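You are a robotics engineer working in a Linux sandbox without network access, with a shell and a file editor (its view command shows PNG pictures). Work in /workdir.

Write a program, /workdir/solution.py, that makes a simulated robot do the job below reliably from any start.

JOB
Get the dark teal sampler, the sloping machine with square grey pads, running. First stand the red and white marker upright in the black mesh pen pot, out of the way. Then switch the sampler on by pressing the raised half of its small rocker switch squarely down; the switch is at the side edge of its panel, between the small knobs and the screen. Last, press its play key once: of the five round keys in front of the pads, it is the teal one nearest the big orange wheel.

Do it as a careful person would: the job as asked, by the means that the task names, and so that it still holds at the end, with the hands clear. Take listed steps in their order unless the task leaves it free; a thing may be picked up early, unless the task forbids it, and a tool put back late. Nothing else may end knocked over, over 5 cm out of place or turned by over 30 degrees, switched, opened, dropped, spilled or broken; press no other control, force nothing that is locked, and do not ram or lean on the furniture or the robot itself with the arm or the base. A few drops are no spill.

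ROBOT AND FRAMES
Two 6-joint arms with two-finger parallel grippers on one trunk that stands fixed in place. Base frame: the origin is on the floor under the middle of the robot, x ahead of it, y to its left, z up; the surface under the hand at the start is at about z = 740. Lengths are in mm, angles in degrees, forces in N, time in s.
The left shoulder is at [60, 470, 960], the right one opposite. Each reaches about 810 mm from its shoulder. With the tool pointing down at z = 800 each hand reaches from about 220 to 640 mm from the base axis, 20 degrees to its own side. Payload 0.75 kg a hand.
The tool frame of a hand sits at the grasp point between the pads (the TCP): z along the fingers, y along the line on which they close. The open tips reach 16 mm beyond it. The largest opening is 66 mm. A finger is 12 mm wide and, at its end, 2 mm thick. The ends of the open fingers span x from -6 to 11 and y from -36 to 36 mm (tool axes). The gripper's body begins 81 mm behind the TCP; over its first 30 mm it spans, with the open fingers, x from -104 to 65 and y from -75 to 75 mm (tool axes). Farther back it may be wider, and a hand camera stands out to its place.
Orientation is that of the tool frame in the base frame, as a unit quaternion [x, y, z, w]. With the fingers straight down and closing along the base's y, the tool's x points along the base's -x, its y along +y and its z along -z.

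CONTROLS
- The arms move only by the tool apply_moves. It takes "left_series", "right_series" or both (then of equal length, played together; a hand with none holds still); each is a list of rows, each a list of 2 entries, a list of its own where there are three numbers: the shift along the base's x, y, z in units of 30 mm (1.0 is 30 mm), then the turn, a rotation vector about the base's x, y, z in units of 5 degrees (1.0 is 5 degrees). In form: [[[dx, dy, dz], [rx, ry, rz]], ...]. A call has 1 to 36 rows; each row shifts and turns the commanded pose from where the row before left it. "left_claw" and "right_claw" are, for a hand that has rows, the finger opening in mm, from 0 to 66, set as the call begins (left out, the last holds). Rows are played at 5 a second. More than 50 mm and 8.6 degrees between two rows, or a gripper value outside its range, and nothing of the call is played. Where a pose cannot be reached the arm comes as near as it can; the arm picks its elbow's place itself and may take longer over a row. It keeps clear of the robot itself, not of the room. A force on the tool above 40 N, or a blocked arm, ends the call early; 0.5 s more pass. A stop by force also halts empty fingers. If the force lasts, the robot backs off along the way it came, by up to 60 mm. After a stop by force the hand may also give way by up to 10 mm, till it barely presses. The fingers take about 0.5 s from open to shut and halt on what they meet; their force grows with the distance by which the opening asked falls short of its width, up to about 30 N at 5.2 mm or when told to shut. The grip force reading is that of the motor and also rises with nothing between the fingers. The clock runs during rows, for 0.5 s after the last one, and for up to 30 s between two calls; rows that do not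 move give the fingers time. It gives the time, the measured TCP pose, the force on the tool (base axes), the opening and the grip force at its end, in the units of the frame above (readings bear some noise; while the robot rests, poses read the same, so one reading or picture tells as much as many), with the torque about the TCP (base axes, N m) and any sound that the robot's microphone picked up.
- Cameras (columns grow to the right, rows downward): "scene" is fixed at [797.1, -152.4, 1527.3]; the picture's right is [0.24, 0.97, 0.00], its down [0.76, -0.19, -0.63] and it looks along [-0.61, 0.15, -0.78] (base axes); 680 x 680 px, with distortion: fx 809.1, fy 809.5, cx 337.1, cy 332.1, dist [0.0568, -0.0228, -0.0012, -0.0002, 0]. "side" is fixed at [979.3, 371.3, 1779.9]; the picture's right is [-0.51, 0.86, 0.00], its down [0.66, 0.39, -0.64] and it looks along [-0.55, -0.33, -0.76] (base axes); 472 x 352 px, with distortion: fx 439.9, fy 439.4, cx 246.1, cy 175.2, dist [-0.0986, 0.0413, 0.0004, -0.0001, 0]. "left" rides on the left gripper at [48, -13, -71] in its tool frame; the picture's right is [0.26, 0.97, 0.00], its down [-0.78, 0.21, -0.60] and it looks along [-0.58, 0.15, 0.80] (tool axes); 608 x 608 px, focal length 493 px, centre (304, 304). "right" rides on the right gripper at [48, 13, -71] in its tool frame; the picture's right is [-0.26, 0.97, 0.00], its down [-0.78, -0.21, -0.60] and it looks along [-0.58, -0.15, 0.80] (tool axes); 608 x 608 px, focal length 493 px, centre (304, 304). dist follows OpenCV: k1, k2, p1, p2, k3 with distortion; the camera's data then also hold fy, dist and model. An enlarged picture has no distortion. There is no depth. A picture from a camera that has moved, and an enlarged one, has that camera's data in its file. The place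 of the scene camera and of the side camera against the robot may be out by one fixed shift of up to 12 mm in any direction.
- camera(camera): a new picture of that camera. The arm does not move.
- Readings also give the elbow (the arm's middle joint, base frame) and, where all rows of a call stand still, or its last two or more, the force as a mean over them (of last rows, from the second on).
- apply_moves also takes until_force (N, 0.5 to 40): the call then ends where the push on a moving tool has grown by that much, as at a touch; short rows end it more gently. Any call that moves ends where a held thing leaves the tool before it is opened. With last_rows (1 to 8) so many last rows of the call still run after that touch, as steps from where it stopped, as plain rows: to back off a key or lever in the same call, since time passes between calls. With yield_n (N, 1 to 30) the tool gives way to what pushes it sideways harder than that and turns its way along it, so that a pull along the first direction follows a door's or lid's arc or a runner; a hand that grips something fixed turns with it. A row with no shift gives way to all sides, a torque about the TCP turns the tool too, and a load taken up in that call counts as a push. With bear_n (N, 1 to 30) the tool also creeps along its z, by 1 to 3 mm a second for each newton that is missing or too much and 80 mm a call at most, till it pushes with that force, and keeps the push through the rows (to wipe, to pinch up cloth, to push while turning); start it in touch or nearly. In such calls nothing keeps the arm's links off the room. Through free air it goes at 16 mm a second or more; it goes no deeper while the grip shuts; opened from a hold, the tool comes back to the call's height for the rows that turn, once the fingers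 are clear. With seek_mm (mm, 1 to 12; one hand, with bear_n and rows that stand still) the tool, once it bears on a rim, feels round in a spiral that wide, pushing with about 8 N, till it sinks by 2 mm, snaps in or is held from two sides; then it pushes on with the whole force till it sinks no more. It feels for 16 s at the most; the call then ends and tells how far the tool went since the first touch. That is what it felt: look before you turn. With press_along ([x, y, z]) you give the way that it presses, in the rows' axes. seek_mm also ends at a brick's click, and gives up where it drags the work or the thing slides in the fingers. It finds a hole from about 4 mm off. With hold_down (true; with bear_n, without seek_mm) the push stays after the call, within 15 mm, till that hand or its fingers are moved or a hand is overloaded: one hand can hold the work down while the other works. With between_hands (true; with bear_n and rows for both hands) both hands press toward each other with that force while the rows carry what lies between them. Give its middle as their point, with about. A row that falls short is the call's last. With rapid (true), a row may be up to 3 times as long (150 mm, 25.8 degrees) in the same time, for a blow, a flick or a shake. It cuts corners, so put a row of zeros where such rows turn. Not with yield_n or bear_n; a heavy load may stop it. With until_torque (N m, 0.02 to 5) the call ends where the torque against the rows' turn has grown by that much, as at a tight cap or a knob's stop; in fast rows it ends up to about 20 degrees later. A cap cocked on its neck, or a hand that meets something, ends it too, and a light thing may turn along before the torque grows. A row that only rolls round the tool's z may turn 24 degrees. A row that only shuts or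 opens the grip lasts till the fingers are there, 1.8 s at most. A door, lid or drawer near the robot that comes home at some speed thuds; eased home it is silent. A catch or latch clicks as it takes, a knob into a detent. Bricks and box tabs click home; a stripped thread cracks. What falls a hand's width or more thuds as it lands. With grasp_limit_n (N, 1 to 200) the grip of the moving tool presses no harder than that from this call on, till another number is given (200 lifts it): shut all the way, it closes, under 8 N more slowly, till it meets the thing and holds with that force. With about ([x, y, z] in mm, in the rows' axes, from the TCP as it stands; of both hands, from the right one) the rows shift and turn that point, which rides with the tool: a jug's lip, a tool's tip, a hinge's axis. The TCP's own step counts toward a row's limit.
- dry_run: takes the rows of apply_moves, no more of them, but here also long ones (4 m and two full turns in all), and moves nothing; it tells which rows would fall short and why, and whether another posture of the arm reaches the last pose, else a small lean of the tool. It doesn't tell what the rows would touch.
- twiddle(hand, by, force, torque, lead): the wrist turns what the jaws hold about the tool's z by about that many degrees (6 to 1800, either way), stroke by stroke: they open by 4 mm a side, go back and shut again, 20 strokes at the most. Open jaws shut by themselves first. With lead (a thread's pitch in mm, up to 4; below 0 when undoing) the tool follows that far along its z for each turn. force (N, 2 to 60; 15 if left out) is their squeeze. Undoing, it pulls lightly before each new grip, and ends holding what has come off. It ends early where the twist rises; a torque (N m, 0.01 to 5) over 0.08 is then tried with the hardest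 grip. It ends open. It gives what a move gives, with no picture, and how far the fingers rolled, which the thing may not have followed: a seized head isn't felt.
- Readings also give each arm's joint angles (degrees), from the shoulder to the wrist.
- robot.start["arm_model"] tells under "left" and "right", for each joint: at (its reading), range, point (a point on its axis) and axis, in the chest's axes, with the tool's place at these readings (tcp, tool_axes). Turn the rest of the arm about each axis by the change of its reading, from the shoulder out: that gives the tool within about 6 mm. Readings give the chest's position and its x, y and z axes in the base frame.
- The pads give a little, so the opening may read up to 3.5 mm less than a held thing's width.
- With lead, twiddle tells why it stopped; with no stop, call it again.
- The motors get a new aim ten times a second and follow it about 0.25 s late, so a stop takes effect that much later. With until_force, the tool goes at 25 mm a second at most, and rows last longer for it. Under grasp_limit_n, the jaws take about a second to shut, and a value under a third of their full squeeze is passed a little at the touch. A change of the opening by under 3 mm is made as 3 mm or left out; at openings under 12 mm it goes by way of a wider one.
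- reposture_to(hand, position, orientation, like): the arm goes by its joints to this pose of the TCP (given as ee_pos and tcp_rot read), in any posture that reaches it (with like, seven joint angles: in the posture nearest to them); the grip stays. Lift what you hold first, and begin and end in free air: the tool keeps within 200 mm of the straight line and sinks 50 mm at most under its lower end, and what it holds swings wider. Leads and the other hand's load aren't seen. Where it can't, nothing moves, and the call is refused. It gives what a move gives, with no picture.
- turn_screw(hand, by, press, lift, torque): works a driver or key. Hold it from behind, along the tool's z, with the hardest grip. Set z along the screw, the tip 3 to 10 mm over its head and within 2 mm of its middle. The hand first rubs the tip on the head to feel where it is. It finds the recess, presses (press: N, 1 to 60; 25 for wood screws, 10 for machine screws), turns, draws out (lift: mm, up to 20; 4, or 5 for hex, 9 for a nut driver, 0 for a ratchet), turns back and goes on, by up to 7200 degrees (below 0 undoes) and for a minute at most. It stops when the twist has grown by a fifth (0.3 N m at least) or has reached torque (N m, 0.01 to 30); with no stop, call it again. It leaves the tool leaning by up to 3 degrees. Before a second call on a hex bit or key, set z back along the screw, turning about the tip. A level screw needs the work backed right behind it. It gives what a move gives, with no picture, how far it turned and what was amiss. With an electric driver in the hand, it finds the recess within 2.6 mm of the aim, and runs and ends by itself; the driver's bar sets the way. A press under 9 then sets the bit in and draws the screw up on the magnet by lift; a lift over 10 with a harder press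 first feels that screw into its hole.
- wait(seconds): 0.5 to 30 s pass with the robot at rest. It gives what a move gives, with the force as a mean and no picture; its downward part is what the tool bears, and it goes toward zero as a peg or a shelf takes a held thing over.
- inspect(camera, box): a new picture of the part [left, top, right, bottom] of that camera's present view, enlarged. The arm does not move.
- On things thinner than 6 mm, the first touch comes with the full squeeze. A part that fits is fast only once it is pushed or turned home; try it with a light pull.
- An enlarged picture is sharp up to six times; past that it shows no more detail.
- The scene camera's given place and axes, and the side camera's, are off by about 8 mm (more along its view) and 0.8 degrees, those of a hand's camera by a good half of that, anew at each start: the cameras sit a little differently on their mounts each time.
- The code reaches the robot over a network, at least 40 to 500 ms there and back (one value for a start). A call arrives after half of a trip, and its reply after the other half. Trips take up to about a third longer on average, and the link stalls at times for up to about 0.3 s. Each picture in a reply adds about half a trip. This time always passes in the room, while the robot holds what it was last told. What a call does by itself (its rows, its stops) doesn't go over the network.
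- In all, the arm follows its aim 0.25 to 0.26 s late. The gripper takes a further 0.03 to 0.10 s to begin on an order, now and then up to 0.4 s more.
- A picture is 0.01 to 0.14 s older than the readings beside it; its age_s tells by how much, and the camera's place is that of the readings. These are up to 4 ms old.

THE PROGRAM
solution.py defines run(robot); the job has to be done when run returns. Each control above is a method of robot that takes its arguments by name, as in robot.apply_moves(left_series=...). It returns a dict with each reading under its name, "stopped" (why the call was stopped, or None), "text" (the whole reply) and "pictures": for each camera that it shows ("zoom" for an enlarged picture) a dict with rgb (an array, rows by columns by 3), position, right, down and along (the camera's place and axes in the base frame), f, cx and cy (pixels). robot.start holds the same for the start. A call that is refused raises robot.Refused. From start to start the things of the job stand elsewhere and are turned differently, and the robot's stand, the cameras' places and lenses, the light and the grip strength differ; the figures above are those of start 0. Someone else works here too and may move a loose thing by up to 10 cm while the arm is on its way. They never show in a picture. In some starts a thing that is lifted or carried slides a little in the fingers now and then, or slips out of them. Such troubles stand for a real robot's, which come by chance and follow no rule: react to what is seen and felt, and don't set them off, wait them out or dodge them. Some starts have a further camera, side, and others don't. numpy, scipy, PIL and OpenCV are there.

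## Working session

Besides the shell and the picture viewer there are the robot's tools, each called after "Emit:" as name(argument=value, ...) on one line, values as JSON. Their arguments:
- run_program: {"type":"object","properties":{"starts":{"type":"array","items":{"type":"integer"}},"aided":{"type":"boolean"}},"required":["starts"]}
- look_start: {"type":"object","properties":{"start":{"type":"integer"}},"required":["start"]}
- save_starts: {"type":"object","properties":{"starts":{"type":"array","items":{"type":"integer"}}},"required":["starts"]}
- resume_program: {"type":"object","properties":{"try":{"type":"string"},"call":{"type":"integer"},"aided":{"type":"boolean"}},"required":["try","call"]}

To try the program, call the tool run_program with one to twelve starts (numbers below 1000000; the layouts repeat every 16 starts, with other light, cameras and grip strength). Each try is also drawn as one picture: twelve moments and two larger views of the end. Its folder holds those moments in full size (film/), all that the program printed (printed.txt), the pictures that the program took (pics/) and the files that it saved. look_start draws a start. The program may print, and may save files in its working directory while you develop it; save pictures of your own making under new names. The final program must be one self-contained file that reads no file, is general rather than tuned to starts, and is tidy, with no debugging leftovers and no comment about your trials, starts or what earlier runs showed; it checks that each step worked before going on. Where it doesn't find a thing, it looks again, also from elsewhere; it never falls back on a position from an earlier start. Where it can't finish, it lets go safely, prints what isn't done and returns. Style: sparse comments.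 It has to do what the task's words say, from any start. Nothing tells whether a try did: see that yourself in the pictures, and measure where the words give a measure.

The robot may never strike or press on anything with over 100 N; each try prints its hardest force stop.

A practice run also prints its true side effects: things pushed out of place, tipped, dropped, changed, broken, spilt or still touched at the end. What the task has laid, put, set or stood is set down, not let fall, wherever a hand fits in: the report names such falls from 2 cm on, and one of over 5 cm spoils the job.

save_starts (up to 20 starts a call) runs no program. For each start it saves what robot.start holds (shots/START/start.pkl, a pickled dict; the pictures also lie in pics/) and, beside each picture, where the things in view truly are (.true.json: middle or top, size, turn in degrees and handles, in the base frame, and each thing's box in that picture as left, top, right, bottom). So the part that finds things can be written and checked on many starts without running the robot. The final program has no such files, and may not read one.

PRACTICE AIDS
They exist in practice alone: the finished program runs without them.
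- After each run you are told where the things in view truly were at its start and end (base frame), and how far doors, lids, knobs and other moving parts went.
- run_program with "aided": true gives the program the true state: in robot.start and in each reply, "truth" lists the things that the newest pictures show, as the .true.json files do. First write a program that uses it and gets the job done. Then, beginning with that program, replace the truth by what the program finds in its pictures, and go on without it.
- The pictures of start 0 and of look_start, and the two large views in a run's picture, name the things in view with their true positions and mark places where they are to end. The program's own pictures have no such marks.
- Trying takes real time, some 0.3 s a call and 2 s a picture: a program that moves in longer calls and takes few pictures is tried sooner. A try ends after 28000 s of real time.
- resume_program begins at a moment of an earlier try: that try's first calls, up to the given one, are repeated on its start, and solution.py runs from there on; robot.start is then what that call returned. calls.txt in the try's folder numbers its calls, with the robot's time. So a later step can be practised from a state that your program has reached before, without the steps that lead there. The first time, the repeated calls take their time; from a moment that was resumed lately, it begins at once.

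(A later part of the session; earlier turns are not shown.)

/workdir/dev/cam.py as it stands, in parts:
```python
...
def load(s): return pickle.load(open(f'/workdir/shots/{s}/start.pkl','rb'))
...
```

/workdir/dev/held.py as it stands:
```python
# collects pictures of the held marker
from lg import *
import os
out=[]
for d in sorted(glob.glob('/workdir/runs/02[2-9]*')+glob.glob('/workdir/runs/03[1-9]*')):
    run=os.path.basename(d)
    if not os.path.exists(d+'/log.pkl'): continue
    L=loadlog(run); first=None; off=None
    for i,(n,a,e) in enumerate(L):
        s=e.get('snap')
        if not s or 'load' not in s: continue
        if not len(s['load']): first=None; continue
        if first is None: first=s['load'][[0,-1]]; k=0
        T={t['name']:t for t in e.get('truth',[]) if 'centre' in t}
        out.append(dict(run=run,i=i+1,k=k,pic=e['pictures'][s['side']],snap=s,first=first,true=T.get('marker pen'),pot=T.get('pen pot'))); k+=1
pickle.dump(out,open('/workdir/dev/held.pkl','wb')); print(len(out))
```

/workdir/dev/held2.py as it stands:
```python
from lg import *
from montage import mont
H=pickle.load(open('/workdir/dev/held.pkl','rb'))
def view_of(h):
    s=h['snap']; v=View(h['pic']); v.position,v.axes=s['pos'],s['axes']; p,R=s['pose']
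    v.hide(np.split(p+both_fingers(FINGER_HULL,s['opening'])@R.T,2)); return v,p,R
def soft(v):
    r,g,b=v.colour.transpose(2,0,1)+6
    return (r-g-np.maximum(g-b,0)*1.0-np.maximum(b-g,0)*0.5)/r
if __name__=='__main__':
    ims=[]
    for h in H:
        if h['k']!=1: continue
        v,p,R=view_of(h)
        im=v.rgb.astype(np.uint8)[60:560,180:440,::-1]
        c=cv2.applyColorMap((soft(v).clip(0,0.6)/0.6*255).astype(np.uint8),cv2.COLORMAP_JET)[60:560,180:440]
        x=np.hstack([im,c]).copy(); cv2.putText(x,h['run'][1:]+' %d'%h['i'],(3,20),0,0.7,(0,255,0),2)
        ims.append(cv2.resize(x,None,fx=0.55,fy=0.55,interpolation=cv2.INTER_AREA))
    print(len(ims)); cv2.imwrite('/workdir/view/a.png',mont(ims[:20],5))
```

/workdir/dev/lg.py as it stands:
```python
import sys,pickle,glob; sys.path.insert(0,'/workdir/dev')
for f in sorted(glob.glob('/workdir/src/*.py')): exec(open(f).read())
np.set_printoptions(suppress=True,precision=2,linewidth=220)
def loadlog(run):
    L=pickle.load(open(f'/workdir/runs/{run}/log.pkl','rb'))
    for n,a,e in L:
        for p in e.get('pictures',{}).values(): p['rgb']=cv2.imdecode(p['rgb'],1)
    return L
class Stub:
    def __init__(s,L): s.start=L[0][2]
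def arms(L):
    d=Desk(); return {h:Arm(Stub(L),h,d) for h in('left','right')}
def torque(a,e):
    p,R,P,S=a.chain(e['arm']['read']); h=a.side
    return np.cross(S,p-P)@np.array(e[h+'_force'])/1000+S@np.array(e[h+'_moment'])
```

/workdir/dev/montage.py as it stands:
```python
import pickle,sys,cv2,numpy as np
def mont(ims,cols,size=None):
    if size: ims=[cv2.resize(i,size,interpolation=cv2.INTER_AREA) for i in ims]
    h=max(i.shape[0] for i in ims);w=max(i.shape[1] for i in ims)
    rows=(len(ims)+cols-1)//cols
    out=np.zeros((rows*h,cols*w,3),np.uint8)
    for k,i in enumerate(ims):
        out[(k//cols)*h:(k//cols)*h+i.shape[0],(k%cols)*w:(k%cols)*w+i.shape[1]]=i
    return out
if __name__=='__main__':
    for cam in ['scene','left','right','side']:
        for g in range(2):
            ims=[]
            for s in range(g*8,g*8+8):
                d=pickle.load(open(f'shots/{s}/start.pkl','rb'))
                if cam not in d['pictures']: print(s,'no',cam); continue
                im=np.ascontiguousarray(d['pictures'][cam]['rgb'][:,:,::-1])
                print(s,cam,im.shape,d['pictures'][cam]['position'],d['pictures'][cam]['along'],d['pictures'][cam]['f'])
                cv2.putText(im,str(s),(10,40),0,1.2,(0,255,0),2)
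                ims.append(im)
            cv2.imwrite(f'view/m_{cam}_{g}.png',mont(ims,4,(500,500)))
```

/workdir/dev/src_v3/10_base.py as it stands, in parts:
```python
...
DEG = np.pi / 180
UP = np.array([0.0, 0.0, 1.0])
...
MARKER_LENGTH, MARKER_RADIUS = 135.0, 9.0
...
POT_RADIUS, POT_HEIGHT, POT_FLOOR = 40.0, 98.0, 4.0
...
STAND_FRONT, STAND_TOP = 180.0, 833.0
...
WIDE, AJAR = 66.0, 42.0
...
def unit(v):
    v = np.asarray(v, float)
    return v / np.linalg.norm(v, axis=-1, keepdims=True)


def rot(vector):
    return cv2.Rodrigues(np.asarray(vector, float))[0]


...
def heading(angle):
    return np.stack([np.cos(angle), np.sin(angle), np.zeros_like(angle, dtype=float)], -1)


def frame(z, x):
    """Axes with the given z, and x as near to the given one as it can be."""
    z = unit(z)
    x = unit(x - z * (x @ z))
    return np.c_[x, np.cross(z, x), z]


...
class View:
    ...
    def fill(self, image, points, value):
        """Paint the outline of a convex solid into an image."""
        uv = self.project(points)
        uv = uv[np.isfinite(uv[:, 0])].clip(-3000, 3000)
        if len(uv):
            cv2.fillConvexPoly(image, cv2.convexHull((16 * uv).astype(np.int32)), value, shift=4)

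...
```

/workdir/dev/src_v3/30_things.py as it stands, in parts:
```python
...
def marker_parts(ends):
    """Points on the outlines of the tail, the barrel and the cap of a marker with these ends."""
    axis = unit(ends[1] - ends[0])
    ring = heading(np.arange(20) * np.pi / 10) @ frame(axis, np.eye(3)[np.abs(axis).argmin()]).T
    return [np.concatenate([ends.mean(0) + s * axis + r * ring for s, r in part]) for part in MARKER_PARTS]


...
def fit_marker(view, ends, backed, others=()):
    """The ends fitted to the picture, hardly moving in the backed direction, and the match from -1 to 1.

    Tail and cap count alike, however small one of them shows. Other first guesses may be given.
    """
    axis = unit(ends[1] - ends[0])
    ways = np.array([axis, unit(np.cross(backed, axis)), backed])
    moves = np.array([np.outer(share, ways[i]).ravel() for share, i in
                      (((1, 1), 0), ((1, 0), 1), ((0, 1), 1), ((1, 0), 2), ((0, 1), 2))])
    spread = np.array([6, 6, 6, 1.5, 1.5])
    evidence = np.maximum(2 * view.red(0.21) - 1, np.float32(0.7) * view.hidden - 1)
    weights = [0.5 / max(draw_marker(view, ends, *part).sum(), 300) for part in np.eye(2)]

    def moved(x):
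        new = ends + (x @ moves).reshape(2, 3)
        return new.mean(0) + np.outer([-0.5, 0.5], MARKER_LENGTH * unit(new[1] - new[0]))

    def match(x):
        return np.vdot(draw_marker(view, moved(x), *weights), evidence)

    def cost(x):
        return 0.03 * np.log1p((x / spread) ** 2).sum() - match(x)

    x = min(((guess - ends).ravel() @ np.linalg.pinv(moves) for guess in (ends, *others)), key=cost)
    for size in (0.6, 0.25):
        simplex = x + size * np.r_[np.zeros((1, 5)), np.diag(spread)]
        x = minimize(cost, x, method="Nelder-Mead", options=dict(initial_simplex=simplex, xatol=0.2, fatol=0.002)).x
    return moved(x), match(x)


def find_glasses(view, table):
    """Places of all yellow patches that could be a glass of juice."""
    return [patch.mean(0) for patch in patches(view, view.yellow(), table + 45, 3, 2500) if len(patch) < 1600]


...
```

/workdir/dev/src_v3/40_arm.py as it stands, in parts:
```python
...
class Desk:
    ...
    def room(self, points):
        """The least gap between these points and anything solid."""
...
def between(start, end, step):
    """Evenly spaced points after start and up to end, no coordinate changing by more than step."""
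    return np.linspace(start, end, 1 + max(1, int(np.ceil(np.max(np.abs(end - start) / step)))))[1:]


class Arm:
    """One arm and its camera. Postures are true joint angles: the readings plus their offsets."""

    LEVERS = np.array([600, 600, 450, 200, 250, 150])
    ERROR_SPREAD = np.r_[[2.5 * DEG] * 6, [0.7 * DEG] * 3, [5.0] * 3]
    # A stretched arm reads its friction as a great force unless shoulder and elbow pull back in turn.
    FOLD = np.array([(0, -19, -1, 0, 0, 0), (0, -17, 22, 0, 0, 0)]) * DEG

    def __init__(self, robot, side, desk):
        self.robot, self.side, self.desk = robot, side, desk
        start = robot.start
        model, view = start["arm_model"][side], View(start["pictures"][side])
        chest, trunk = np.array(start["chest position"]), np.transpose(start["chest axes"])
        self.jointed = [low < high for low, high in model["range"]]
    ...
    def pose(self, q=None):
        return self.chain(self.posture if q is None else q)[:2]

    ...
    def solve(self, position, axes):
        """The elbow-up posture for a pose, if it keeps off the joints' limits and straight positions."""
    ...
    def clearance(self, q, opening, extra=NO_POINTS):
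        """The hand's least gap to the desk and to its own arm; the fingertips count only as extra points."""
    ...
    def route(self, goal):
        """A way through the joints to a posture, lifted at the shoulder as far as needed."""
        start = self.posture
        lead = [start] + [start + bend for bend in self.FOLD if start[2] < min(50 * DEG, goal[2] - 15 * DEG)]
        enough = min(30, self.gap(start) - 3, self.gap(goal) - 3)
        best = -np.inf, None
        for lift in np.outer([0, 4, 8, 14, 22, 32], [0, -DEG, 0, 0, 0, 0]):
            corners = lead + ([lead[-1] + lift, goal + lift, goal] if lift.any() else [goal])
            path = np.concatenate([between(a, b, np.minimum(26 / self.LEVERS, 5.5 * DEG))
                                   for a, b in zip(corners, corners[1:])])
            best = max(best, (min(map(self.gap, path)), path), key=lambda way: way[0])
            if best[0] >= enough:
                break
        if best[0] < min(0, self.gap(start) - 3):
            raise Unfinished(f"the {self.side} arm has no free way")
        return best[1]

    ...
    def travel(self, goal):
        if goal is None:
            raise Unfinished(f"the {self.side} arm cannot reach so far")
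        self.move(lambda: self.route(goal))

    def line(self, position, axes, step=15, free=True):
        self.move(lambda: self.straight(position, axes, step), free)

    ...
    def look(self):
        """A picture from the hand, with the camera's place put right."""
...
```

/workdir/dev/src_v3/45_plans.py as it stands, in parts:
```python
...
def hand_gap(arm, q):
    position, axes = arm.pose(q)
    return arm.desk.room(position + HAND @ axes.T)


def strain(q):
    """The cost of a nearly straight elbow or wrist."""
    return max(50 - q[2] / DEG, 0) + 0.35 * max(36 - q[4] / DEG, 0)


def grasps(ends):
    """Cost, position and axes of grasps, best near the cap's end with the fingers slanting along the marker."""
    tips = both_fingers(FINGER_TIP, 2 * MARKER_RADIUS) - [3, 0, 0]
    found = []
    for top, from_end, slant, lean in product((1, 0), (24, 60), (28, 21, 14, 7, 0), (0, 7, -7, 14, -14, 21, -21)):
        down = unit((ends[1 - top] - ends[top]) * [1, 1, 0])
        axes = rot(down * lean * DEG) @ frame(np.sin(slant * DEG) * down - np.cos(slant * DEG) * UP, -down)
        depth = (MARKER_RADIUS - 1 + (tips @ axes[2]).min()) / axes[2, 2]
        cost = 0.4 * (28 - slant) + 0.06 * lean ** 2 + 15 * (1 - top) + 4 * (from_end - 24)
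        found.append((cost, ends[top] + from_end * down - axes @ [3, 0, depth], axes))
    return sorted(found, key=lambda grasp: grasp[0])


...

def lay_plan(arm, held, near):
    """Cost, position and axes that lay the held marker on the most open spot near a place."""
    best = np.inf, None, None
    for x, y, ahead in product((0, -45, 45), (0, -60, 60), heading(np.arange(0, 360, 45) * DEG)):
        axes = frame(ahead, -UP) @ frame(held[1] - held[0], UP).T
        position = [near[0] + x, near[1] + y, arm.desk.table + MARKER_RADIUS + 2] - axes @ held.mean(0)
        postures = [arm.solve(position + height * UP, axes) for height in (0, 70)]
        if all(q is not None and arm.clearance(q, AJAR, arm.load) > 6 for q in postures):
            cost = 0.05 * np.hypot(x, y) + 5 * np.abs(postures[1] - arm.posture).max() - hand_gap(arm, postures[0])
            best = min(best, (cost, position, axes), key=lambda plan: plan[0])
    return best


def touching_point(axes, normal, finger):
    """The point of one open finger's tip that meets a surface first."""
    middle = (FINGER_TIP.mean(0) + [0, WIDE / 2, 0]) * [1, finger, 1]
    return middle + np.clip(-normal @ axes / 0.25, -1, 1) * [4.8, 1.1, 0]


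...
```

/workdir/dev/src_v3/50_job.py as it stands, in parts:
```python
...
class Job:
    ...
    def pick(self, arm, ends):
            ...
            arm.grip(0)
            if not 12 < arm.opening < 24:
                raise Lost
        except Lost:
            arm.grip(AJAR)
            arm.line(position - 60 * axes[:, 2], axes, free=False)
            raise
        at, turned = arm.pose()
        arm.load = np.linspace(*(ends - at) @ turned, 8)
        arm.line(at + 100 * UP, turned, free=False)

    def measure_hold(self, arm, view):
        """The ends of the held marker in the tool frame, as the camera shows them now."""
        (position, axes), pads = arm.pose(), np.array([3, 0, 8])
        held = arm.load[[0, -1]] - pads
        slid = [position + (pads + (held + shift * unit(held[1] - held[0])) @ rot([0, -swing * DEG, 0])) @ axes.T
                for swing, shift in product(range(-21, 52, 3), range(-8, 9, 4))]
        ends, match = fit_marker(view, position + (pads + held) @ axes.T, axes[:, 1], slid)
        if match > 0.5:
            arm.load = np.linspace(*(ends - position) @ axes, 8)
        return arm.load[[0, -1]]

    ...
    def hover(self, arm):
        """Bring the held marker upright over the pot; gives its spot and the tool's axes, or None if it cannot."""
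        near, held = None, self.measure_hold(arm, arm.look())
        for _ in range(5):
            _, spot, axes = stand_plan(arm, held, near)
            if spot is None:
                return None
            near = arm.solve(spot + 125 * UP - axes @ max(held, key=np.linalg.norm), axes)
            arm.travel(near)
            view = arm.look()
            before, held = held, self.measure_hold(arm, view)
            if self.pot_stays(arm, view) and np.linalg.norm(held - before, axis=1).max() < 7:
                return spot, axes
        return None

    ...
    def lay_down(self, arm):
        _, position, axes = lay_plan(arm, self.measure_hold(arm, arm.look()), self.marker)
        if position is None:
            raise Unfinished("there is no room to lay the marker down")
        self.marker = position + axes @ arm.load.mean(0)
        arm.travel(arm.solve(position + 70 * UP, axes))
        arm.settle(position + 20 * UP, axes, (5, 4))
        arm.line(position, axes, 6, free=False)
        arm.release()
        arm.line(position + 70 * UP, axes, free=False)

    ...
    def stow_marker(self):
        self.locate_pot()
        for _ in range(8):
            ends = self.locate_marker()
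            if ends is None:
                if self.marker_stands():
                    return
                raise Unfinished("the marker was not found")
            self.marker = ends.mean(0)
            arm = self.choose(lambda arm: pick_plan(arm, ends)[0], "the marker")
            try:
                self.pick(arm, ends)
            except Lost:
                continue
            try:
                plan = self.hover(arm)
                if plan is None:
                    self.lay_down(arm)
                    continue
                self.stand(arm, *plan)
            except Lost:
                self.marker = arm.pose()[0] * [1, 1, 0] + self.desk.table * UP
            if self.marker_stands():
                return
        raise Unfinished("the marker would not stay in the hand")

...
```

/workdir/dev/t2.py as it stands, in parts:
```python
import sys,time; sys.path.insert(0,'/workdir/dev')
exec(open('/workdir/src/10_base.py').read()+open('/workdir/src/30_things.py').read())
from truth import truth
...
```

```bash
cd /workdir && python3 dev/held.py && cat > dev/f1.py <<'E'
from held2 import *
import time
def draw_marker(view, ends):
    image = np.zeros_like(view.hidden)
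    far_to_near = 1 if (view.position - ends.mean(0)) @ (ends[1] - ends[0]) > 0 else -1
    for part, points in list(enumerate(marker_parts(ends), 1))[::far_to_near]:
        view.fill(image, points, part)
    return image.ravel()

def fit2(view, ends, backed, others=(), tries=1, wb=0.5, sizes=(0.6,0.25), lat=False):
    axis = unit(ends[1] - ends[0])
    ways = np.array([axis, unit(np.cross(backed, axis)), backed])
    moves = np.array([np.outer(share, ways[i]).ravel() for share, i in
                      (((1, 1), 0), ((1, 0), 1), ((0, 1), 1), ((1, 0), 2), ((0, 1), 2))])
    spread = np.array([6, 6, 6, 1.5, 1.5])
    red = np.maximum(2 * view.red(0.21) - 1, np.float32(0.7) * view.hidden - 1).ravel()
    areas = np.bincount(draw_marker(view, ends), minlength=4).clip(300)
    evidence = np.array([red, red, -2*wb*red.clip(0), red]) * 0.5 / areas[:, None]
    def moved(x):
        new = ends + (x @ moves).reshape(2, 3)
        return new.mean(0) + np.outer([-0.5, 0.5], MARKER_LENGTH * unit(new[1] - new[0]))
    def match(x):
        parts = draw_marker(view, moved(x)); at = np.flatnonzero(parts > 0)
        return evidence[parts[at], at].sum()
    def cost(x):
        return 0.03 * np.log1p((x / spread) ** 2).sum() - match(x)
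    def refine(x):
        for size in sizes:
            simplex = x + size * np.r_[np.zeros((1, 5)), np.diag(spread)]
            x = minimize(cost, x, method="Nelder-Mead", options=dict(initial_simplex=simplex, xatol=0.2, fatol=0.002)).x
        return x
    G=[(guess - ends).ravel() @ np.linalg.pinv(moves) for guess in (ends, *others)]
    if lat: G=[g+[0,0,0,a,b] for g in G for a,b in product((-2,0,2),repeat=2)]
    xs = sorted(G, key=cost)[:tries]
    x=min(map(refine,xs),key=cost)
    return moved(x), match(x)
pads=np.array([3,0,8])
def slid(p,R,load,sw=range(-21,52,3),sh=range(-8,9,4)):
    held=load-pads
    return [p+(pads+(held+b*unit(held[1]-held[0]))@rot([0,-a*DEG,0]))@R.T for a,b in product(sw,sh)]
def draw(v,E,extra=None):
    im=cv2.convertScaleAbs(v.rgb[...,::-1],alpha=1.4)
    for e,c in ((extra,(255,0,255)),(E,(0,255,0))):
        if e is None: continue
        d=draw_marker(v,e).reshape(v.tone.shape)
        cs,_=cv2.findContours((d%2==1).astype(np.uint8),cv2.RETR_LIST,cv2.CHAIN_APPROX_NONE); cv2.drawContours(im,cs,-1,c,2)
    return im[40:600,170:450].copy()
if __name__=='__main__':
    out=[];ims=[]
    for h in H:
        v,p,R=view_of(h); t=time.time()
        E,m=fit2(v,p+h['first']@R.T,R[:,1],slid(p,R,h['first'],np.arange(-12,40,1.5)),tries=8,lat=True)
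        out.append(((E-p)@R,m)); print(h['run'],h['i'],'%.2f'%m,((E-p)@R-h['first']).ravel().round(),'%.1fs'%(time.time()-t),flush=True)
        im=draw(v,E); cv2.putText(im,'%s %d %.2f'%(h['run'][1:].replace('start',''),h['i'],m),(3,24),0,0.8,(0,255,255),2); ims.append(cv2.resize(im,None,fx=.5,fy=.5,interpolation=cv2.INTER_AREA))
    pickle.dump(out,open('/workdir/dev/ref.pkl','wb'))
    for k in range(0,len(ims),56): cv2.imwrite('/workdir/view/f%d.png'%(k//56),mont(ims[k:k+56],14))
E
cd dev && timeout 570 python3 f1.py > /tmp/f1.txt; awk '{print}' /tmp/f1.txt | sed 's/  */ /g' | cut -c1-70 | paste - - | head -60
```

```text
100
022_start13 32 0.95 [-1. -1. 0. -1. -0. 0.] 1.4s	022_start13 34 0.89 [-1. -1. -1. 1. -1. 6.] 1.3s
022_start13 37 0.93 [-1. -1. -1. 1. -0. 5.] 1.4s	022_start2 33 0.97 [ 0. 1. -0. 0. 0. -1.] 1.5s
022_start2 35 0.66 [-1. 1. 1. -1. 0. 0.] 1.4s	022_start2 38 0.68 [-1. 1. 2. -1. 0. 0.] 1.4s
022_start3 29 0.89 [-0. 1. -1. -0. -1. -1.] 1.5s	022_start3 31 0.84 [-1. 1. -0. -1. -1. -1.] 1.4s
022_start3 34 0.92 [-1. 1. -0. -1. -1. -1.] 1.4s	022_start4 28 0.91 [-0. 0. -1. -0. -1. -1.] 1.4s
022_start4 30 0.91 [ 1. -0. -0. 1. -1. -0.] 1.4s	022_start4 33 0.96 [ 1. -0. -1. 1. -1. -1.] 1.5s
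022_start8 33 0.96 [-0. -1. -0. -0. 1. -0.] 1.4s	022_start8 36 0.95 [-0. -1. -1. 0. -0. 1.] 1.4s
022_start8 39 0.94 [-1. -1. 0. -0. -0. 1.] 1.4s	023_start11 57 0.74 [ 1. -0. -0. 0. -1. -3.] 1.8s
023_start11 60 0.91 [ 0. -1. -0. -0. -1. -2.] 1.8s	023_start11 63 0.97 [ 0. -0. -1. 0. -1. -1.] 1.7s
023_start12 32 0.75 [-0. 1. -1. -0. 0. -0.] 1.4s	023_start12 35 0.82 [-1. 1. 0. -1. -0. -0.] 1.3s
023_start12 38 0.96 [-0. 0. -1. -0. 0. -1.] 1.3s	023_start13 43 0.98 [-1. -2. 0. -1. -1. -1.] 1.4s
023_start13 46 0.92 [-1. -2. -0. -1. -2. 0.] 1.4s	023_start13 49 0.92 [-2. -2. 0. -2. -2. 2.] 1.5s
023_start3 33 0.88 [ 0. 0. -0. -0. -1. -2.] 1.6s	023_start3 37 0.85 [-0. -0. -1. -1. -1. -2.] 1.6s
023_start3 40 0.94 [-0. -0. -1. -1. -2. -2.] 1.6s	023_start5 31 0.97 [-0. -1. -0. -0. -1. 0.] 1.6s
023_start5 34 0.80 [ 0. -2. -0. 0. -2. -1.] 1.9s	023_start5 37 0.94 [-0. -1. 0. -0. -2. -0.] 1.8s
023_start6 32 0.64 [-1. -0. -0. -0. -1. 0.] 1.4s	023_start6 35 0.81 [-1. -0. 0. -1. -1. 1.] 1.3s
023_start6 38 0.92 [-2. -1. 0. -2. 1. 1.] 1.4s	027_start11 60 0.79 [-0. 1. -0. -0. 0. 0.] 1.5s
027_start11 63 0.96 [ 0. 1. -1. 0. -0. 1.] 1.4s	027_start11 66 0.91 [-1. 0. -2. 2. 0. 7.] 1.4s
027_start12 32 0.74 [-0. 1. -0. -0. -0. -0.] 1.3s	027_start12 35 0.82 [-1. 1. 0. -1. -0. -0.] 1.3s
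027_start12 38 0.97 [-0. 1. -1. -0. 0. -1.] 1.3s	027_start14 32 0.82 [-1. -1. -1. -1. 0. -1.] 1.6s
027_start14 35 0.84 [-1. -1. -0. -1. 0. -1.] 1.5s	027_start14 38 0.95 [-1. -1. -1. -1. 0. -1.] 1.5s
027_start4 33 0.92 [-0. -1. -0. -1. -1. -1.] 1.5s	027_start4 37 0.86 [ 1. -1. -1. -0. -1. -3.] 1.5s
027_start4 41 0.86 [-1. -1. -0. -1. -2. -1.] 1.4s	027_start4 44 0.92 [-0. -1. -1. -1. -2. -1.] 1.5s
027_start6 32 0.63 [-1. -0. 0. -0. -2. 1.] 1.3s	027_start6 35 0.82 [-1. -1. -0. 1. -1. 4.] 1.3s
027_start6 38 0.91 [-1. -1. -0. 1. -0. 4.] 1.3s	027_start7 34 0.85 [-1. -0. -0. -1. -1. -1.] 1.4s
027_start7 37 0.63 [ 1. -1. 2. 0. -1. 0.] 1.4s	027_start7 40 0.90 [ 1. -0. 1. 1. -1. -0.] 1.4s
029_start15 54 0.63 [-1. -1. -2. 6. 0. 10.] 1.2s	029_start17 33 0.79 [ 0. 1. -1. 0. -1. -1.] 1.4s
029_start17 35 0.74 [ 1. 1. -1. 1. -1. -2.] 1.4s	029_start17 42 0.94 [ 1. 1. -1. 0. -0. -2.] 1.4s
029_start18 33 0.74 [ 0. 1. -0. -0. -1. -3.] 1.4s	029_start18 35 0.85 [ 0. 1. -0. 0. -1. -2.] 1.4s
029_start18 42 0.97 [-0. 0. -0. -0. -0. -1.] 1.5s	029_start19 33 0.78 [ 1. -0. -1. 0. -1. -3.] 1.8s
029_start19 35 0.69 [ 4. -1. 9. -1. -0. -7.] 1.6s	029_start19 40 0.79 [ 4. -1. 8. 0. -0. -4.] 1.5s
029_start19 47 0.88 [ 3. -1. 8. 0. -0. -3.] 1.6s	029_start20 43 0.90 [-1. 1. 0. -1. -0. 0.] 1.4s
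029_start20 45 0.75 [-1. 1. -0. -1. -1. -1.] 1.4s	029_start20 50 0.93 [-1. 1. -0. -1. -0. 0.] 1.5s
029_start20 57 0.87 [-1. 1. -0. -1. -0. 0.] 1.4s	029_start20 90 0.65 [-0. -1. -1. -0. 1. -1.] 1.4s
029_start20 92 0.55 [-1. -1. -1. -0. 1. 0.] 1.4s	029_start20 97 0.44 [-0. -1. -1. -0. 1. -1.] 1.4s
029_start20 104 0.74 [-1. -0. -1. -0. 1. -0.] 1.4s	029_start24 32 0.90 [ 0. 1. -0. 0. 0. -1.] 1.5s
029_start24 34 0.94 [ 1. 0. -3. 2. -1. 4.] 1.5s	029_start24 41 0.98 [ 0. 0. -2. 2. -1. 4.] 1.5s
031_start21 31 0.85 [ 1. -1. -0. -0. -1. -3.] 1.4s	031_start24 32 0.89 [ 1. 1. -1. 1. 0. -1.] 1.4s
031_start25 32 0.75 [ 0. -1. -1. 0. -1. -2.] 1.6s	031_start36 33 0.97 [ 4. 0. -2. 3. -5. -5.] 1.6s
032_start21 42 0.84 [-1. -1. -0. -1. -2. -1.] 1.4s	032_start21 58 0.77 [-0. -1. -0. -1. 1. -2.] 1.5s
032_start21 60 0.32 [ 2. -0. -1. 0. 1. -5.] 1.3s	032_start21 62 0.50 [ 1. -0. -0. -1. 1. -4.] 1.3s
032_start21 64 0.68 [ 0. -0. -0. -1. 1. -2.] 1.3s	032_start21 66 0.56 [ 1. -0. -0. -1. 2. -3.] 1.4s
032_start21 68 0.66 [-0. -0. -0. -1. 1. -2.] 1.3s	032_start21 71 0.75 [ 1. -0. -1. 0. 1. -3.] 1.3s
032_start24 43 0.91 [ 0. -1. -1. 0. 0. -1.] 1.3s	032_start24 72 0.99 [ 0. -1. -1. 0. -0. -1.] 1.4s
032_start24 74 0.93 [ 0. -1. -1. 0. -0. -1.] 1.4s	032_start24 76 0.96 [-0. -1. -1. 0. -1. -0.] 1.4s
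032_start24 78 0.96 [ 0. -1. -3. 2. -2. 3.] 1.5s	032_start24 81 0.99 [ 1. -1. -3. 2. -2. 2.] 1.3s
032_start36 44 0.89 [ 2. -6. -2. 1. -0. -6.] 1.4s	032_start36 61 0.72 [ 2. 0. -2. 1. -2. -4.] 1.3s
032_start36 63 0.53 [ 3. 0. -3. 2. -1. -6.] 1.3s	032_start36 65 0.46 [ 5. -1. 0. 1. -1. -6.] 1.3s
032_start36 67 0.40 [ 28. -0. 21. 1. -0. -14.] 1.2s	032_start36 73 0.38 [ 28. -0. 25. -0. -1. -12.] 1.2s
032_start36 75 0.54 [ 9. -2. 10. -1. -1. -7.] 1.2s	032_start36 78 0.59 [ 9. -2. 11. -2. -1. -6.] 1.2s
```

View /workdir/view/f1.png

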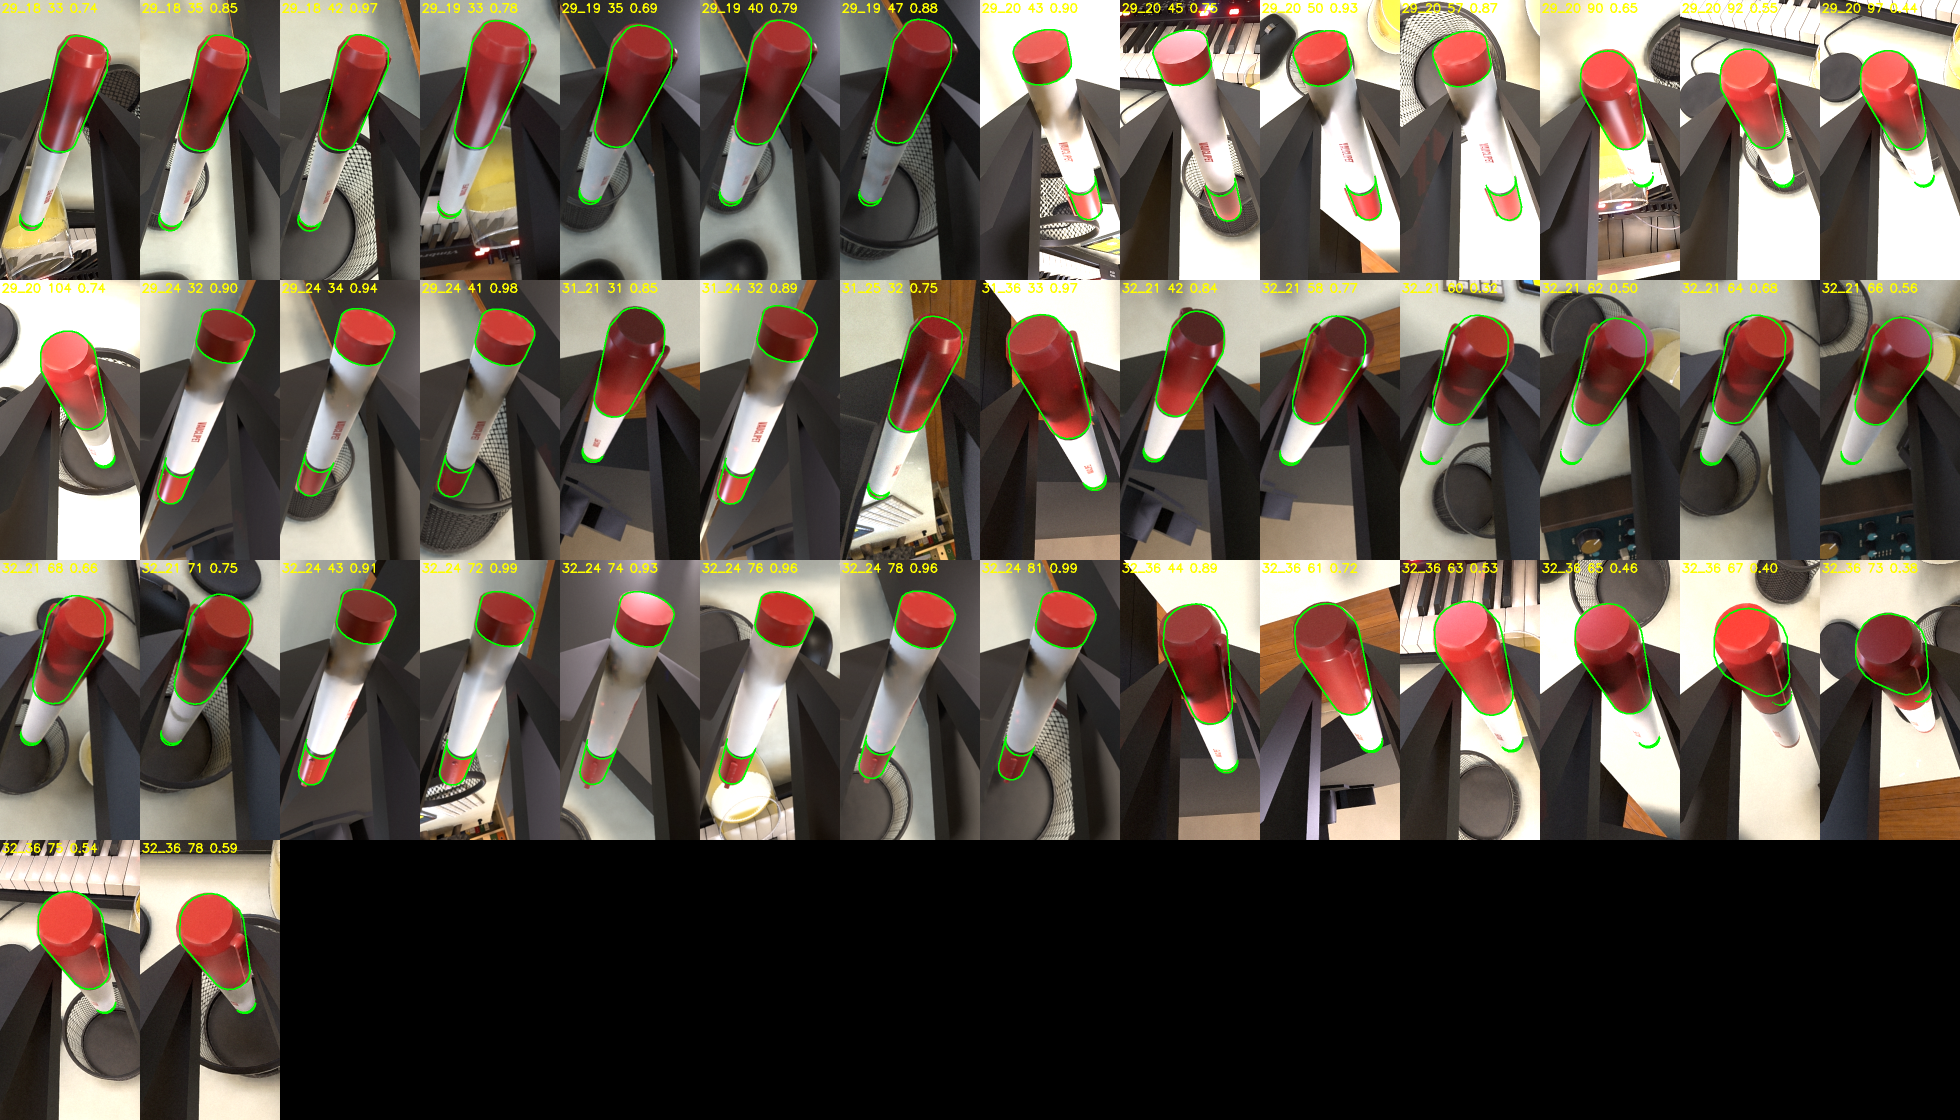

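```bash
cd /workdir/dev && cat > f2.py <<'E'
from f1 import *
REF=pickle.load(open('ref.pkl','rb'))
def fit3(view, ends, backed, others=(), tries=3, floor=-0.2, blind=False, prior=0.03, wb=1):
    axis = unit(ends[1] - ends[0])
    ways = np.array([axis, unit(np.cross(backed, axis)), backed])
    moves = np.array([np.outer(share, ways[i]).ravel() for share, i in
                      (((1, 1), 0), ((1, 0), 1), ((0, 1), 1), ((1, 0), 2), ((0, 1), 2))])
    spread = np.array([6, 6, 6, 1.5, 1.5])
    red = np.maximum(2 * view.red(0.21) - 1, np.float32(0.7) * view.hidden - 1).ravel()
    areas = np.bincount(draw_marker(view, ends), minlength=4).clip(300)
    small=lambda k: red.clip(floor) if areas[k]<areas[4-k] else red
    evidence = np.array([red, small(1) if not blind else 0*red+floor, -wb*red.clip(0), small(3)]) * 0.5 / areas[:, None]
    def moved(x):
        new = ends + (x @ moves).reshape(2, 3)
        return new.mean(0) + np.outer([-0.5, 0.5], MARKER_LENGTH * unit(new[1] - new[0]))
    def match(x):
        parts = draw_marker(view, moved(x)); at = np.flatnonzero(parts > 0)
        return evidence[parts[at], at].sum()
    def cost(x):
        return prior * np.log1p((x / spread) ** 2).sum() - match(x)
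    def refine(x):
        for size in (0.6,0.25):
            simplex = x + size * np.r_[np.zeros((1, 5)), np.diag(spread)]
            x = minimize(cost, x, method="Nelder-Mead", options=dict(initial_simplex=simplex, xatol=0.2, fatol=0.002)).x
        return x
    G=[(guess - ends).ravel() @ np.linalg.pinv(moves) for guess in (ends, *others)]
    G=[g+[0,0,0,a,b] for g in G for a,b in product((-2,0,2),repeat=2)]
    x=min(map(refine,sorted(G, key=cost)[:tries]),key=cost)
    return moved(x), match(x)
if __name__=='__main__':
    mode=sys.argv[1]; kw=eval('dict(%s)'%(sys.argv[2] if len(sys.argv)>2 else ''))
    rng=np.random.default_rng(0); res=[]
    for h,(ref,rm) in zip(H,REF):
        capheld=np.linalg.norm(h['first'][1])<50
        if mode=='blind' and not capheld: continue
        if mode=='hard' and rm>0.62: continue
        if mode!='hard' and (rm<0.5 or rng.random()<0.4): continue
        v,p,R=view_of(h); first=h['first']
        if mode!='hard':
            a=rng.uniform(-15,6); b=rng.uniform(-4,4); held=first-pads
            first=pads+(held+b*unit(held[1]-held[0]))@rot([0,-a*DEG,0])
        t=time.time(); E,m=fit3(v,p+first@R.T,R[:,1],slid(p,R,first,range(-12,31,2)),blind=mode=='blind',**kw)
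        E=(E-p)@R; k=0 if capheld else 1
        res.append((np.linalg.norm((E-ref)[k]),np.linalg.norm((first-ref)[k]),m))
        if mode=='hard': print(h['run'],h['i'],'%.2f'%m,(E-h['first']).ravel().round())
        elif res[-1][0]>8: print(h['run'],h['i'],'%.2f'%m,'err %.0f prior err %.0f'%res[-1][:2])
    res=np.array(res); print(mode,kw,len(res),'err median/90/max',np.percentile(res[:,0],(50,90,100)),'match',np.percentile(res[:,2],(0,10,50,100)),'%.1fs'%(time.time()-t))
E
(python3 f2.py hard; python3 f2.py blind) > /tmp/a.txt & (python3 f2.py slid; python3 f2.py blind floor=0) > /tmp/b.txt; wait; cat /tmp/a.txt /tmp/b.txt
```

```text
029_start20 92 0.60 [-0. -1. -1.  0.  1. -0.]
029_start20 97 0.50 [-1. -0. -1. -0.  0.  1.]
032_start21 60 0.44 [ 1. -0. -1. -0.  2. -3.]
032_start21 62 0.58 [ 1. -0. -0. -0.  2. -3.]
032_start21 66 0.62 [ 1. -0. -1. -0.  2. -4.]
032_start36 63 0.61 [ 3.  0. -3.  2. -1. -6.]
032_start36 65 0.54 [ 4. -1. -0.  1. -1. -6.]
032_start36 67 0.43 [ 1. -0. -1.  0. -2. -2.]
032_start36 73 0.35 [ 1. -0.  3. -2. -2. -2.]
032_start36 75 0.56 [10. -1. 10. -1. -1. -7.]
032_start36 78 0.57 [ 8. -2. 12. -2. -1. -5.]
hard {} 11 err median/90/max [ 0.89 34.91 35.51] match [0.35 0.43 0.56 0.62] 0.7s
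022_start3 29 0.33 err 15 prior err 18
022_start4 30 0.25 err 26 prior err 28
023_start11 57 0.39 err 29 prior err 22
023_start11 60 0.45 err 29 prior err 17
023_start5 31 0.39 err 10 prior err 11
027_start14 35 0.36 err 8 prior err 9
027_start4 33 0.29 err 13 prior err 15
027_start4 44 0.28 err 17 prior err 19
027_start7 40 0.29 err 26 prior err 28
029_start18 33 0.34 err 19 prior err 22
029_start18 35 0.35 err 15 prior err 17
029_start19 33 0.31 err 12 prior err 15
029_start19 40 0.37 err 15 prior err 17
032_start21 42 0.40 err 9 prior err 13
032_start21 66 0.29 err 17 prior err 20
032_start21 68 0.26 err 16 prior err 18
032_start21 71 0.51 err 9 prior err 11
032_start36 61 0.29 err 23 prior err 26
032_start36 63 0.59 err 9 prior err 13
032_start36 75 0.22 err 38 prior err 40
blind {} 36 err median/90/max [ 8.74 26.18 38.25] match [0.22 0.28 0.37 0.59] 0.7s
029_start20 90 0.40 err 18 prior err 17
slid {} 61 err median/90/max [ 0.51  2.16 18.03] match [0.4  0.67 0.86 1.11] 0.7s
022_start3 29 0.42 err 17 prior err 18
022_start4 30 0.34 err 28 prior err 28
023_start11 57 0.41 err 22 prior err 22
023_start11 60 0.47 err 16 prior err 17
023_start5 31 0.47 err 9 prior err 11
027_start4 33 0.37 err 15 prior err 15
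027_start4 44 0.37 err 18 prior err 19
027_start7 40 0.38 err 27 prior err 28
029_start18 33 0.43 err 20 prior err 22
029_start18 35 0.45 err 16 prior err 17
029_start19 33 0.40 err 13 prior err 15
029_start19 40 0.46 err 17 prior err 17
032_start21 66 0.36 err 19 prior err 20
032_start21 68 0.35 err 17 prior err 18
032_start21 71 0.56 err 9 prior err 11
032_start36 61 0.36 err 26 prior err 26
032_start36 75 0.31 err 39 prior err 40
blind {'floor': 0} 36 err median/90/max [ 7.3  23.94 39.36] match [0.31 0.36 0.45 0.63] 0.7s
```

```bash
cd /workdir && python3 - <<'E'
import re
def sub(f,a,b):
    s=open(f).read(); assert s.count(a)==1,(f,a,s.count(a)); open(f,'w').write(s.replace(a,b))
f='src/30_things.py'
s=open(f).read()
i,j=s.index('def draw_marker'),s.index('def find_glasses')
s=s[:i]+'''def draw_marker(view, ends):
    """For each pixel, what a marker with these ends would show there: nothing, tail, barrel or cap as 0 to 3."""
    image = np.zeros_like(view.hidden)
    far_to_near = 1 if (view.position - ends.mean(0)) @ (ends[1] - ends[0]) > 0 else -1
    for part, points in list(enumerate(marker_parts(ends), 1))[::far_to_near]:
        view.fill(image, points, part)
    return image.ravel()


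def fit_marker(view, ends, backed, others=()):
    """The ends fitted to the picture, hardly moving in the backed direction, and the match from -1 to 1.

    Tail and cap count alike, but glare may wash out the one that shows smaller. Other first guesses may be given.
    """
    axis = unit(ends[1] - ends[0])
    ways = np.array([axis, unit(np.cross(backed, axis)), backed])
    moves = np.array([np.outer(share, ways[i]).ravel() for share, i in
                      (((1, 1), 0), ((1, 0), 1), ((0, 1), 1), ((1, 0), 2), ((0, 1), 2))])
    spread = np.array([6, 6, 6, 1.5, 1.5])
    red = np.maximum(2 * view.red(0.21) - 1, np.float32(0.7) * view.hidden - 1).ravel()
    areas = np.bincount(draw_marker(view, ends), minlength=4).clip(300)
    tail, cap = (red.clip(-0.2), red) if areas[1] < areas[3] else (red, red.clip(-0.2))
    evidence = np.array([0 * red, tail, -red.clip(0), cap]) / (2 * areas[:, None])

    def moved(x):
        new = ends + (x @ moves).reshape(2, 3)
        return new.mean(0) + np.outer([-0.5, 0.5], MARKER_LENGTH * unit(new[1] - new[0]))

    def match(x):
        parts = draw_marker(view, moved(x))
        pixels = np.flatnonzero(parts > 0)
        return evidence[parts[pixels], pixels].sum()

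    def cost(x):
        return 0.03 * np.log1p((x / spread) ** 2).sum() - match(x)

    def refine(x):
        for size in (0.6, 0.25):
            simplex = x + size * np.r_[np.zeros((1, 5)), np.diag(spread)]
            x = minimize(cost, x, method="Nelder-Mead", options=dict(initial_simplex=simplex, xatol=0.2, fatol=2e-3)).x
        return x

    guesses = (np.array([ends, *others]) - ends).reshape(-1, 6) @ np.linalg.pinv(moves)
    best = min(map(refine, sorted(guesses, key=cost)[:3]), key=cost)
    return moved(best), match(best)


'''+s[j:]
open(f,'w').write(s)

f='src/50_job.py'
sub(f,'''        slid = [position + (pads + (held + shift * unit(held[1] - held[0])) @ rot([0, -swing * DEG, 0])) @ axes.T
                for swing, shift in product(range(-21, 52, 3), range(-8, 9, 4))]
        ends, match = fit_marker(view, position + (pads + held) @ axes.T, axes[:, 1], slid)
''','''        slid = [(held + shift * unit(held[1] - held[0])) @ rot([0, -swing * DEG, 0]) + np.outer(aside, [0, 1, 0])
                for swing, shift, *aside in product(range(-16, 41, 2), range(-8, 9, 4), (-2, 0, 2), (-2, 0, 2))]
        ends, match = fit_marker(view, position + (pads + held) @ axes.T, axes[:, 1], position + (pads + slid) @ axes.T)
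''')
sub(f,'''        arm.load = np.linspace(*(ends - at) @ turned, 8)
        arm.line(at + 100 * UP, turned, free=False)
''','''        arm.load = np.linspace(*(ends - at) @ turned, 8)

    def lift(self, arm):
        """Carry the marker low from the desk's edge to an open spot, and raise it there past the pot's rim."""
        at, turned = arm.pose()
        arm.line(at + 25 * UP, turned, 10, free=False)
        along = turned @ (arm.load[-1] - arm.load[0])
        _, position, axes = lay_plan(arm, self.marker, np.arctan2(along[1], along[0]) + np.array([0, -30, 30]) * DEG)
        if position is not None:
            at, turned = position, axes
            arm.travel(arm.solve(at + 25 * UP, turned))
        arm.line(at + (POT_HEIGHT + 25) * UP, turned, free=False)
''')
sub(f,'''        _, position, axes = lay_plan(arm, self.measure_hold(arm, arm.look()), self.marker)
''','''        self.measure_hold(arm, arm.look())
        _, position, axes = lay_plan(arm, self.marker, np.arange(0, 360, 45) * DEG)
''')
sub(f,'''                plan = self.hover(arm)
''','''                self.lift(arm)
                plan = self.hover(arm)
''')
f='src/45_plans.py'
s=open(f).read()
i,j=s.index('def lay_plan'),s.index('def touching_point')
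s=s[:i]+'''def lay_plan(arm, near, headings):
    """Cost, position and axes that lay the held marker on an open spot near a place, far from the desk's edge."""
    best = np.inf, None, None
    for x, y, ahead in product(range(-30, 121, 30), range(-90, 91, 30), heading(headings)):
        axes = frame(ahead, -UP) @ frame(arm.load[-1] - arm.load[0], UP).T
        position = [near[0] + x, near[1] + y, arm.desk.table + MARKER_RADIUS + 2] - axes @ arm.load.mean(0)
        marker = position + arm.load @ axes.T
        cost = 0.15 * np.hypot(x, y) + max(STAND_FRONT + 140 - marker[:, 0].min(), 0) - 2 * arm.desk.room(marker + 40 * UP)
        if cost < best[0]:
            postures = [arm.solve(position + height * UP, axes) for height in (0, POT_HEIGHT + 25)]
            if all(q is not None and arm.clearance(q, AJAR, arm.load) > 6 for q in postures):
                cost += 8 * np.abs(postures[0] - arm.posture).max() + max(30 - hand_gap(arm, postures[0]), 0)
                best = min(best, (cost + strain(postures[1]), position, axes), key=lambda plan: plan[0])
    return best


'''+s[j:]
open(f,'w').write(s)
sub(f,'cost = 0.4 * (28 - slant) + 0.06','cost = 0.4 * abs(21 - slant) + 0.06')
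f='src/40_arm.py'
sub(f,'''        """A way through the joints to a posture, lifted at the shoulder as far as needed."""
        start = self.posture
''','''        """A way through the joints to a posture, lifted or drawn in as far as needed, and slower with a load."""
        start, step = self.posture, np.minimum(26 / self.LEVERS, 5.5 * DEG) * (0.6 if len(self.load) else 1)
''')
sub(f,'''        best = -np.inf, None
        for lift in np.outer([0, 4, 8, 14, 22, 32], [0, -DEG, 0, 0, 0, 0]):
            corners = lead + ([lead[-1] + lift, goal + lift, goal] if lift.any() else [goal])
            path = np.concatenate([between(a, b, np.minimum(26 / self.LEVERS, 5.5 * DEG))
                                   for a, b in zip(corners, corners[1:])])
''','''        ends, best = np.array([lead[-1], goal]), (-np.inf, None)
        lifted = [ends - [0, lift * DEG, 0, 0, 0, 0] for lift in (4, 8, 14, 22, 32)]
        drawn_in = [ends + (self.DRAWN_IN - ends) * [0, part, part, 0, 0, 0] for part in (0.3, 0.6, 1)]
        for detour in [[], *lifted, *drawn_in]:
            corners = [*lead, *detour, goal]
            path = np.concatenate([between(a, b, step) for a, b in zip(corners, corners[1:])])
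''')
sub(f,'''    # A stretched arm''','''    DRAWN_IN = np.array([0, -15, 105, 0, 0, 0]) * DEG
    # A stretched arm''')
E
cat dev/g.py; cat dev/x4.py | head -40; cat dev/t6.py | head -30
```

```text
import sys,pickle,time; sys.path.insert(0,'/workdir/dev')
import numpy as np
from cam import load
from truth import truth
from lg import *
class R:
    class Refused(Exception): pass
def setup(s):
    r=R(); r.start=load(s)
    job=Job(r); T=truth(s); desk=job.desk
    sw=T['sampler power switch']; ax=sw['axis']; desk.set_sampler(np.array(sw['centre'],float)-[0,0,4],np.arctan2(-ax[0],ax[1]))
    desk.pot=np.r_[(T['pen pot']['centre'][:2] if 'pen pot' in T else [512,-55]),740.]; desk.glasses=[np.r_[np.array(sw['centre'][:2])+[-102,219],740.]] if s%16!=4 else []
    m=T['marker pen']; ends=np.array(m['centre'])+np.outer([-67.5,67.5],heading(m['yaw']*DEG))
    return job,ends
if __name__=='__main__':
  for s in range(16):
    job,ends=setup(s); o=[]
    for arm in job.arms:
        t=time.time(); cost,p,Rr=pick_plan(arm,ends)
        if p is None: o.append('none'); continue
        held=(ends-p)@Rr; c,pp,RR=stand_plan(arm,held)
        if pp is None: o.append('regrasp %.0f %.1fs'%(cost,time.time()-t)); continue
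        o.append('cost %.0f slant %.0f lean %.0f capup %d body %.0f | place %.0f az %.0f %.1fs'%(cost,np.arcsin(abs(held[1,2]-held[0,2])/135)/DEG,np.arcsin(Rr[2,1])/DEG,np.linalg.norm(held[1])<50,hand_gap(arm,arm.solve(p,Rr)),c,np.arctan2(RR[1,2],RR[0,2])/DEG,time.time()-t))
    print(s,'   ||  '.join(o))
    if s in(0,1,3,4,9,13):
        for P,S in((ROCKER,ROCKER_STYLES),(PLAY_KEY,KEY_STYLES)):
            for arm in job.arms:
                t=time.time(); c,A,tip=press_plan(arm,P,S); print('      ',arm.side,'%.1f'%c,A is not None and A[:,2]@job.desk.axes,tip,'%.1fs'%(time.time()-t), len(arm.viewpoints(job.desk.on_panel(PANEL_MIDDLE),290)))
def run(robot):
    x=X(robot)
    D=toolR([0,0,-1],[-1,0,0])
    x.go('left',[330,400,1100],D)
    K=Kin(robot.start,'right'); h='right'
    out=unit([508,487,0]); t=np.radians(36); R=toolR(out*np.sin(t)-[0,0,np.cos(t)],-out)
    x.go(h,[450,-100,1000],R,claw=0); x.go(h,[540,-10,930],R)
    print(robot.dry_run(right_series=[[[1,0,0],[0,0,0]],[[10,0,0],[0,0,0]]])['text'])
    q0,_=K.ik(*x.cmd[h],jq(x.last,h)); 
    sg=np.array([1,-1,1,1,1,1])
    for a in list(np.arange(.5,4.1,.5))+list(np.arange(3.5,-3.1,-.5))+[-3,-3,-3,0,2,0,.3,.6,.9,1.2,1.5,1.8,2.1]:
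        q=q0+np.radians(a)*sg; p,Rr,_,_=K.fk(q); x.go(h,p,Rr,tag='sw')
        qq,_=K.ik(*x.pose(h),q)
        print('%5.1f'%a,np.degrees((qq-q0)*sg).round(2),np.degrees((q-qq)).round(2))
    x.last=robot.wait(seconds=5); print(np.degrees((K.ik(*x.pose(h),q)[0]-q0)*sg).round(2))
    x.go(h,[380,-200,950],D); x.go(h,[330,-200,800],D)
    for k in range(2):
        d=x.go(h,[330,-200,720],D,step=5,until_force=8,tag='touch'); print(d['stopped'],'|',[l for l in d['text'].split('\n') if not l.startswith(('left','chest'))], x.pose(h)[0], 'truth' in d)
        d=x.go(h,x.cmd[h][0],D,tag='still'); print(x.pose(h)[0],d['right_force'])
        for i in range(3):
            d=x.go(h,x.cmd[h][0]+[0,0,10],D,tag='up'); print(x.pose(h)[0],d['right_force'])
        x.cmd[h]=(np.array([330,-200,x.pose(h)[0][2]]),D)
    d=robot.reposture_to(hand=h,position=[330,-200,900],orientation=[0,1,0,0]); print(d['clock'],d['right_ee_pos'],d['right_tcp_rot'],d['text'][:200])
    x.save()
from lg import *
H=pickle.load(open('lying.pkl','rb')); rng=np.random.default_rng(0); M=[];E=[]
for h in H:
    s=h['snap']; v=View(h['pic']); v.position,v.axes=s['pos'],s['axes']; p,R=s['pose']
    v.hide(np.split(p+both_fingers(FINGER_HULL,s['opening'])@R.T,2))
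    N=[l for l in open(f"/workdir/runs/{h['run']}/notes.txt") if l.startswith('#%d '%h['i']) and 'MARK' in l]
    if not N: continue
    l=N[0]; c=np.array(l.split('[')[1].split(']')[0].split(),float); ax=unit(np.array(l.split('[')[2].split(']')[0].split(),float)*[1,1,0]); old=float(l.split('MARK')[1].split()[0])
    c[2]=s['table']+9; ends=c+np.outer([-67.5,67.5],ax)
    e,m=fit_marker(v,ends,UP); k=np.linalg.norm(ends-p,axis=1).argmin(); o=[]
    for r in (4,8,11):
        e2,m2=fit_marker(v,ends+r*heading(rng.uniform(0,7)),UP); o.append('%.1f/%.2f'%(abs((e2-e)[k]@np.cross(UP,ax)),m2)); 
        if old>0.7: E.append((r,abs((e2-e)[k]@np.cross(UP,ax)),m2))
    M.append(m)
    if m<0.75 or old<0.7 or np.linalg.norm((e-ends)[k])>2.5 or max(float(x.split('/')[0]) for x in o)>3: print(h['run'],h['i'],'old %.2f new %.2f'%(old,m),(e-ends)[k].round(1),(e-ends)[1-k].round(1),*o)
E=np.array(E); print(np.percentile(M,[5,25,50]),[(r,np.percentile(E[E[:,0]==r,1],[50,90,100]),np.percentile(E[E[:,0]==r,2],[0,10])) for r in(4,8,11)])
```

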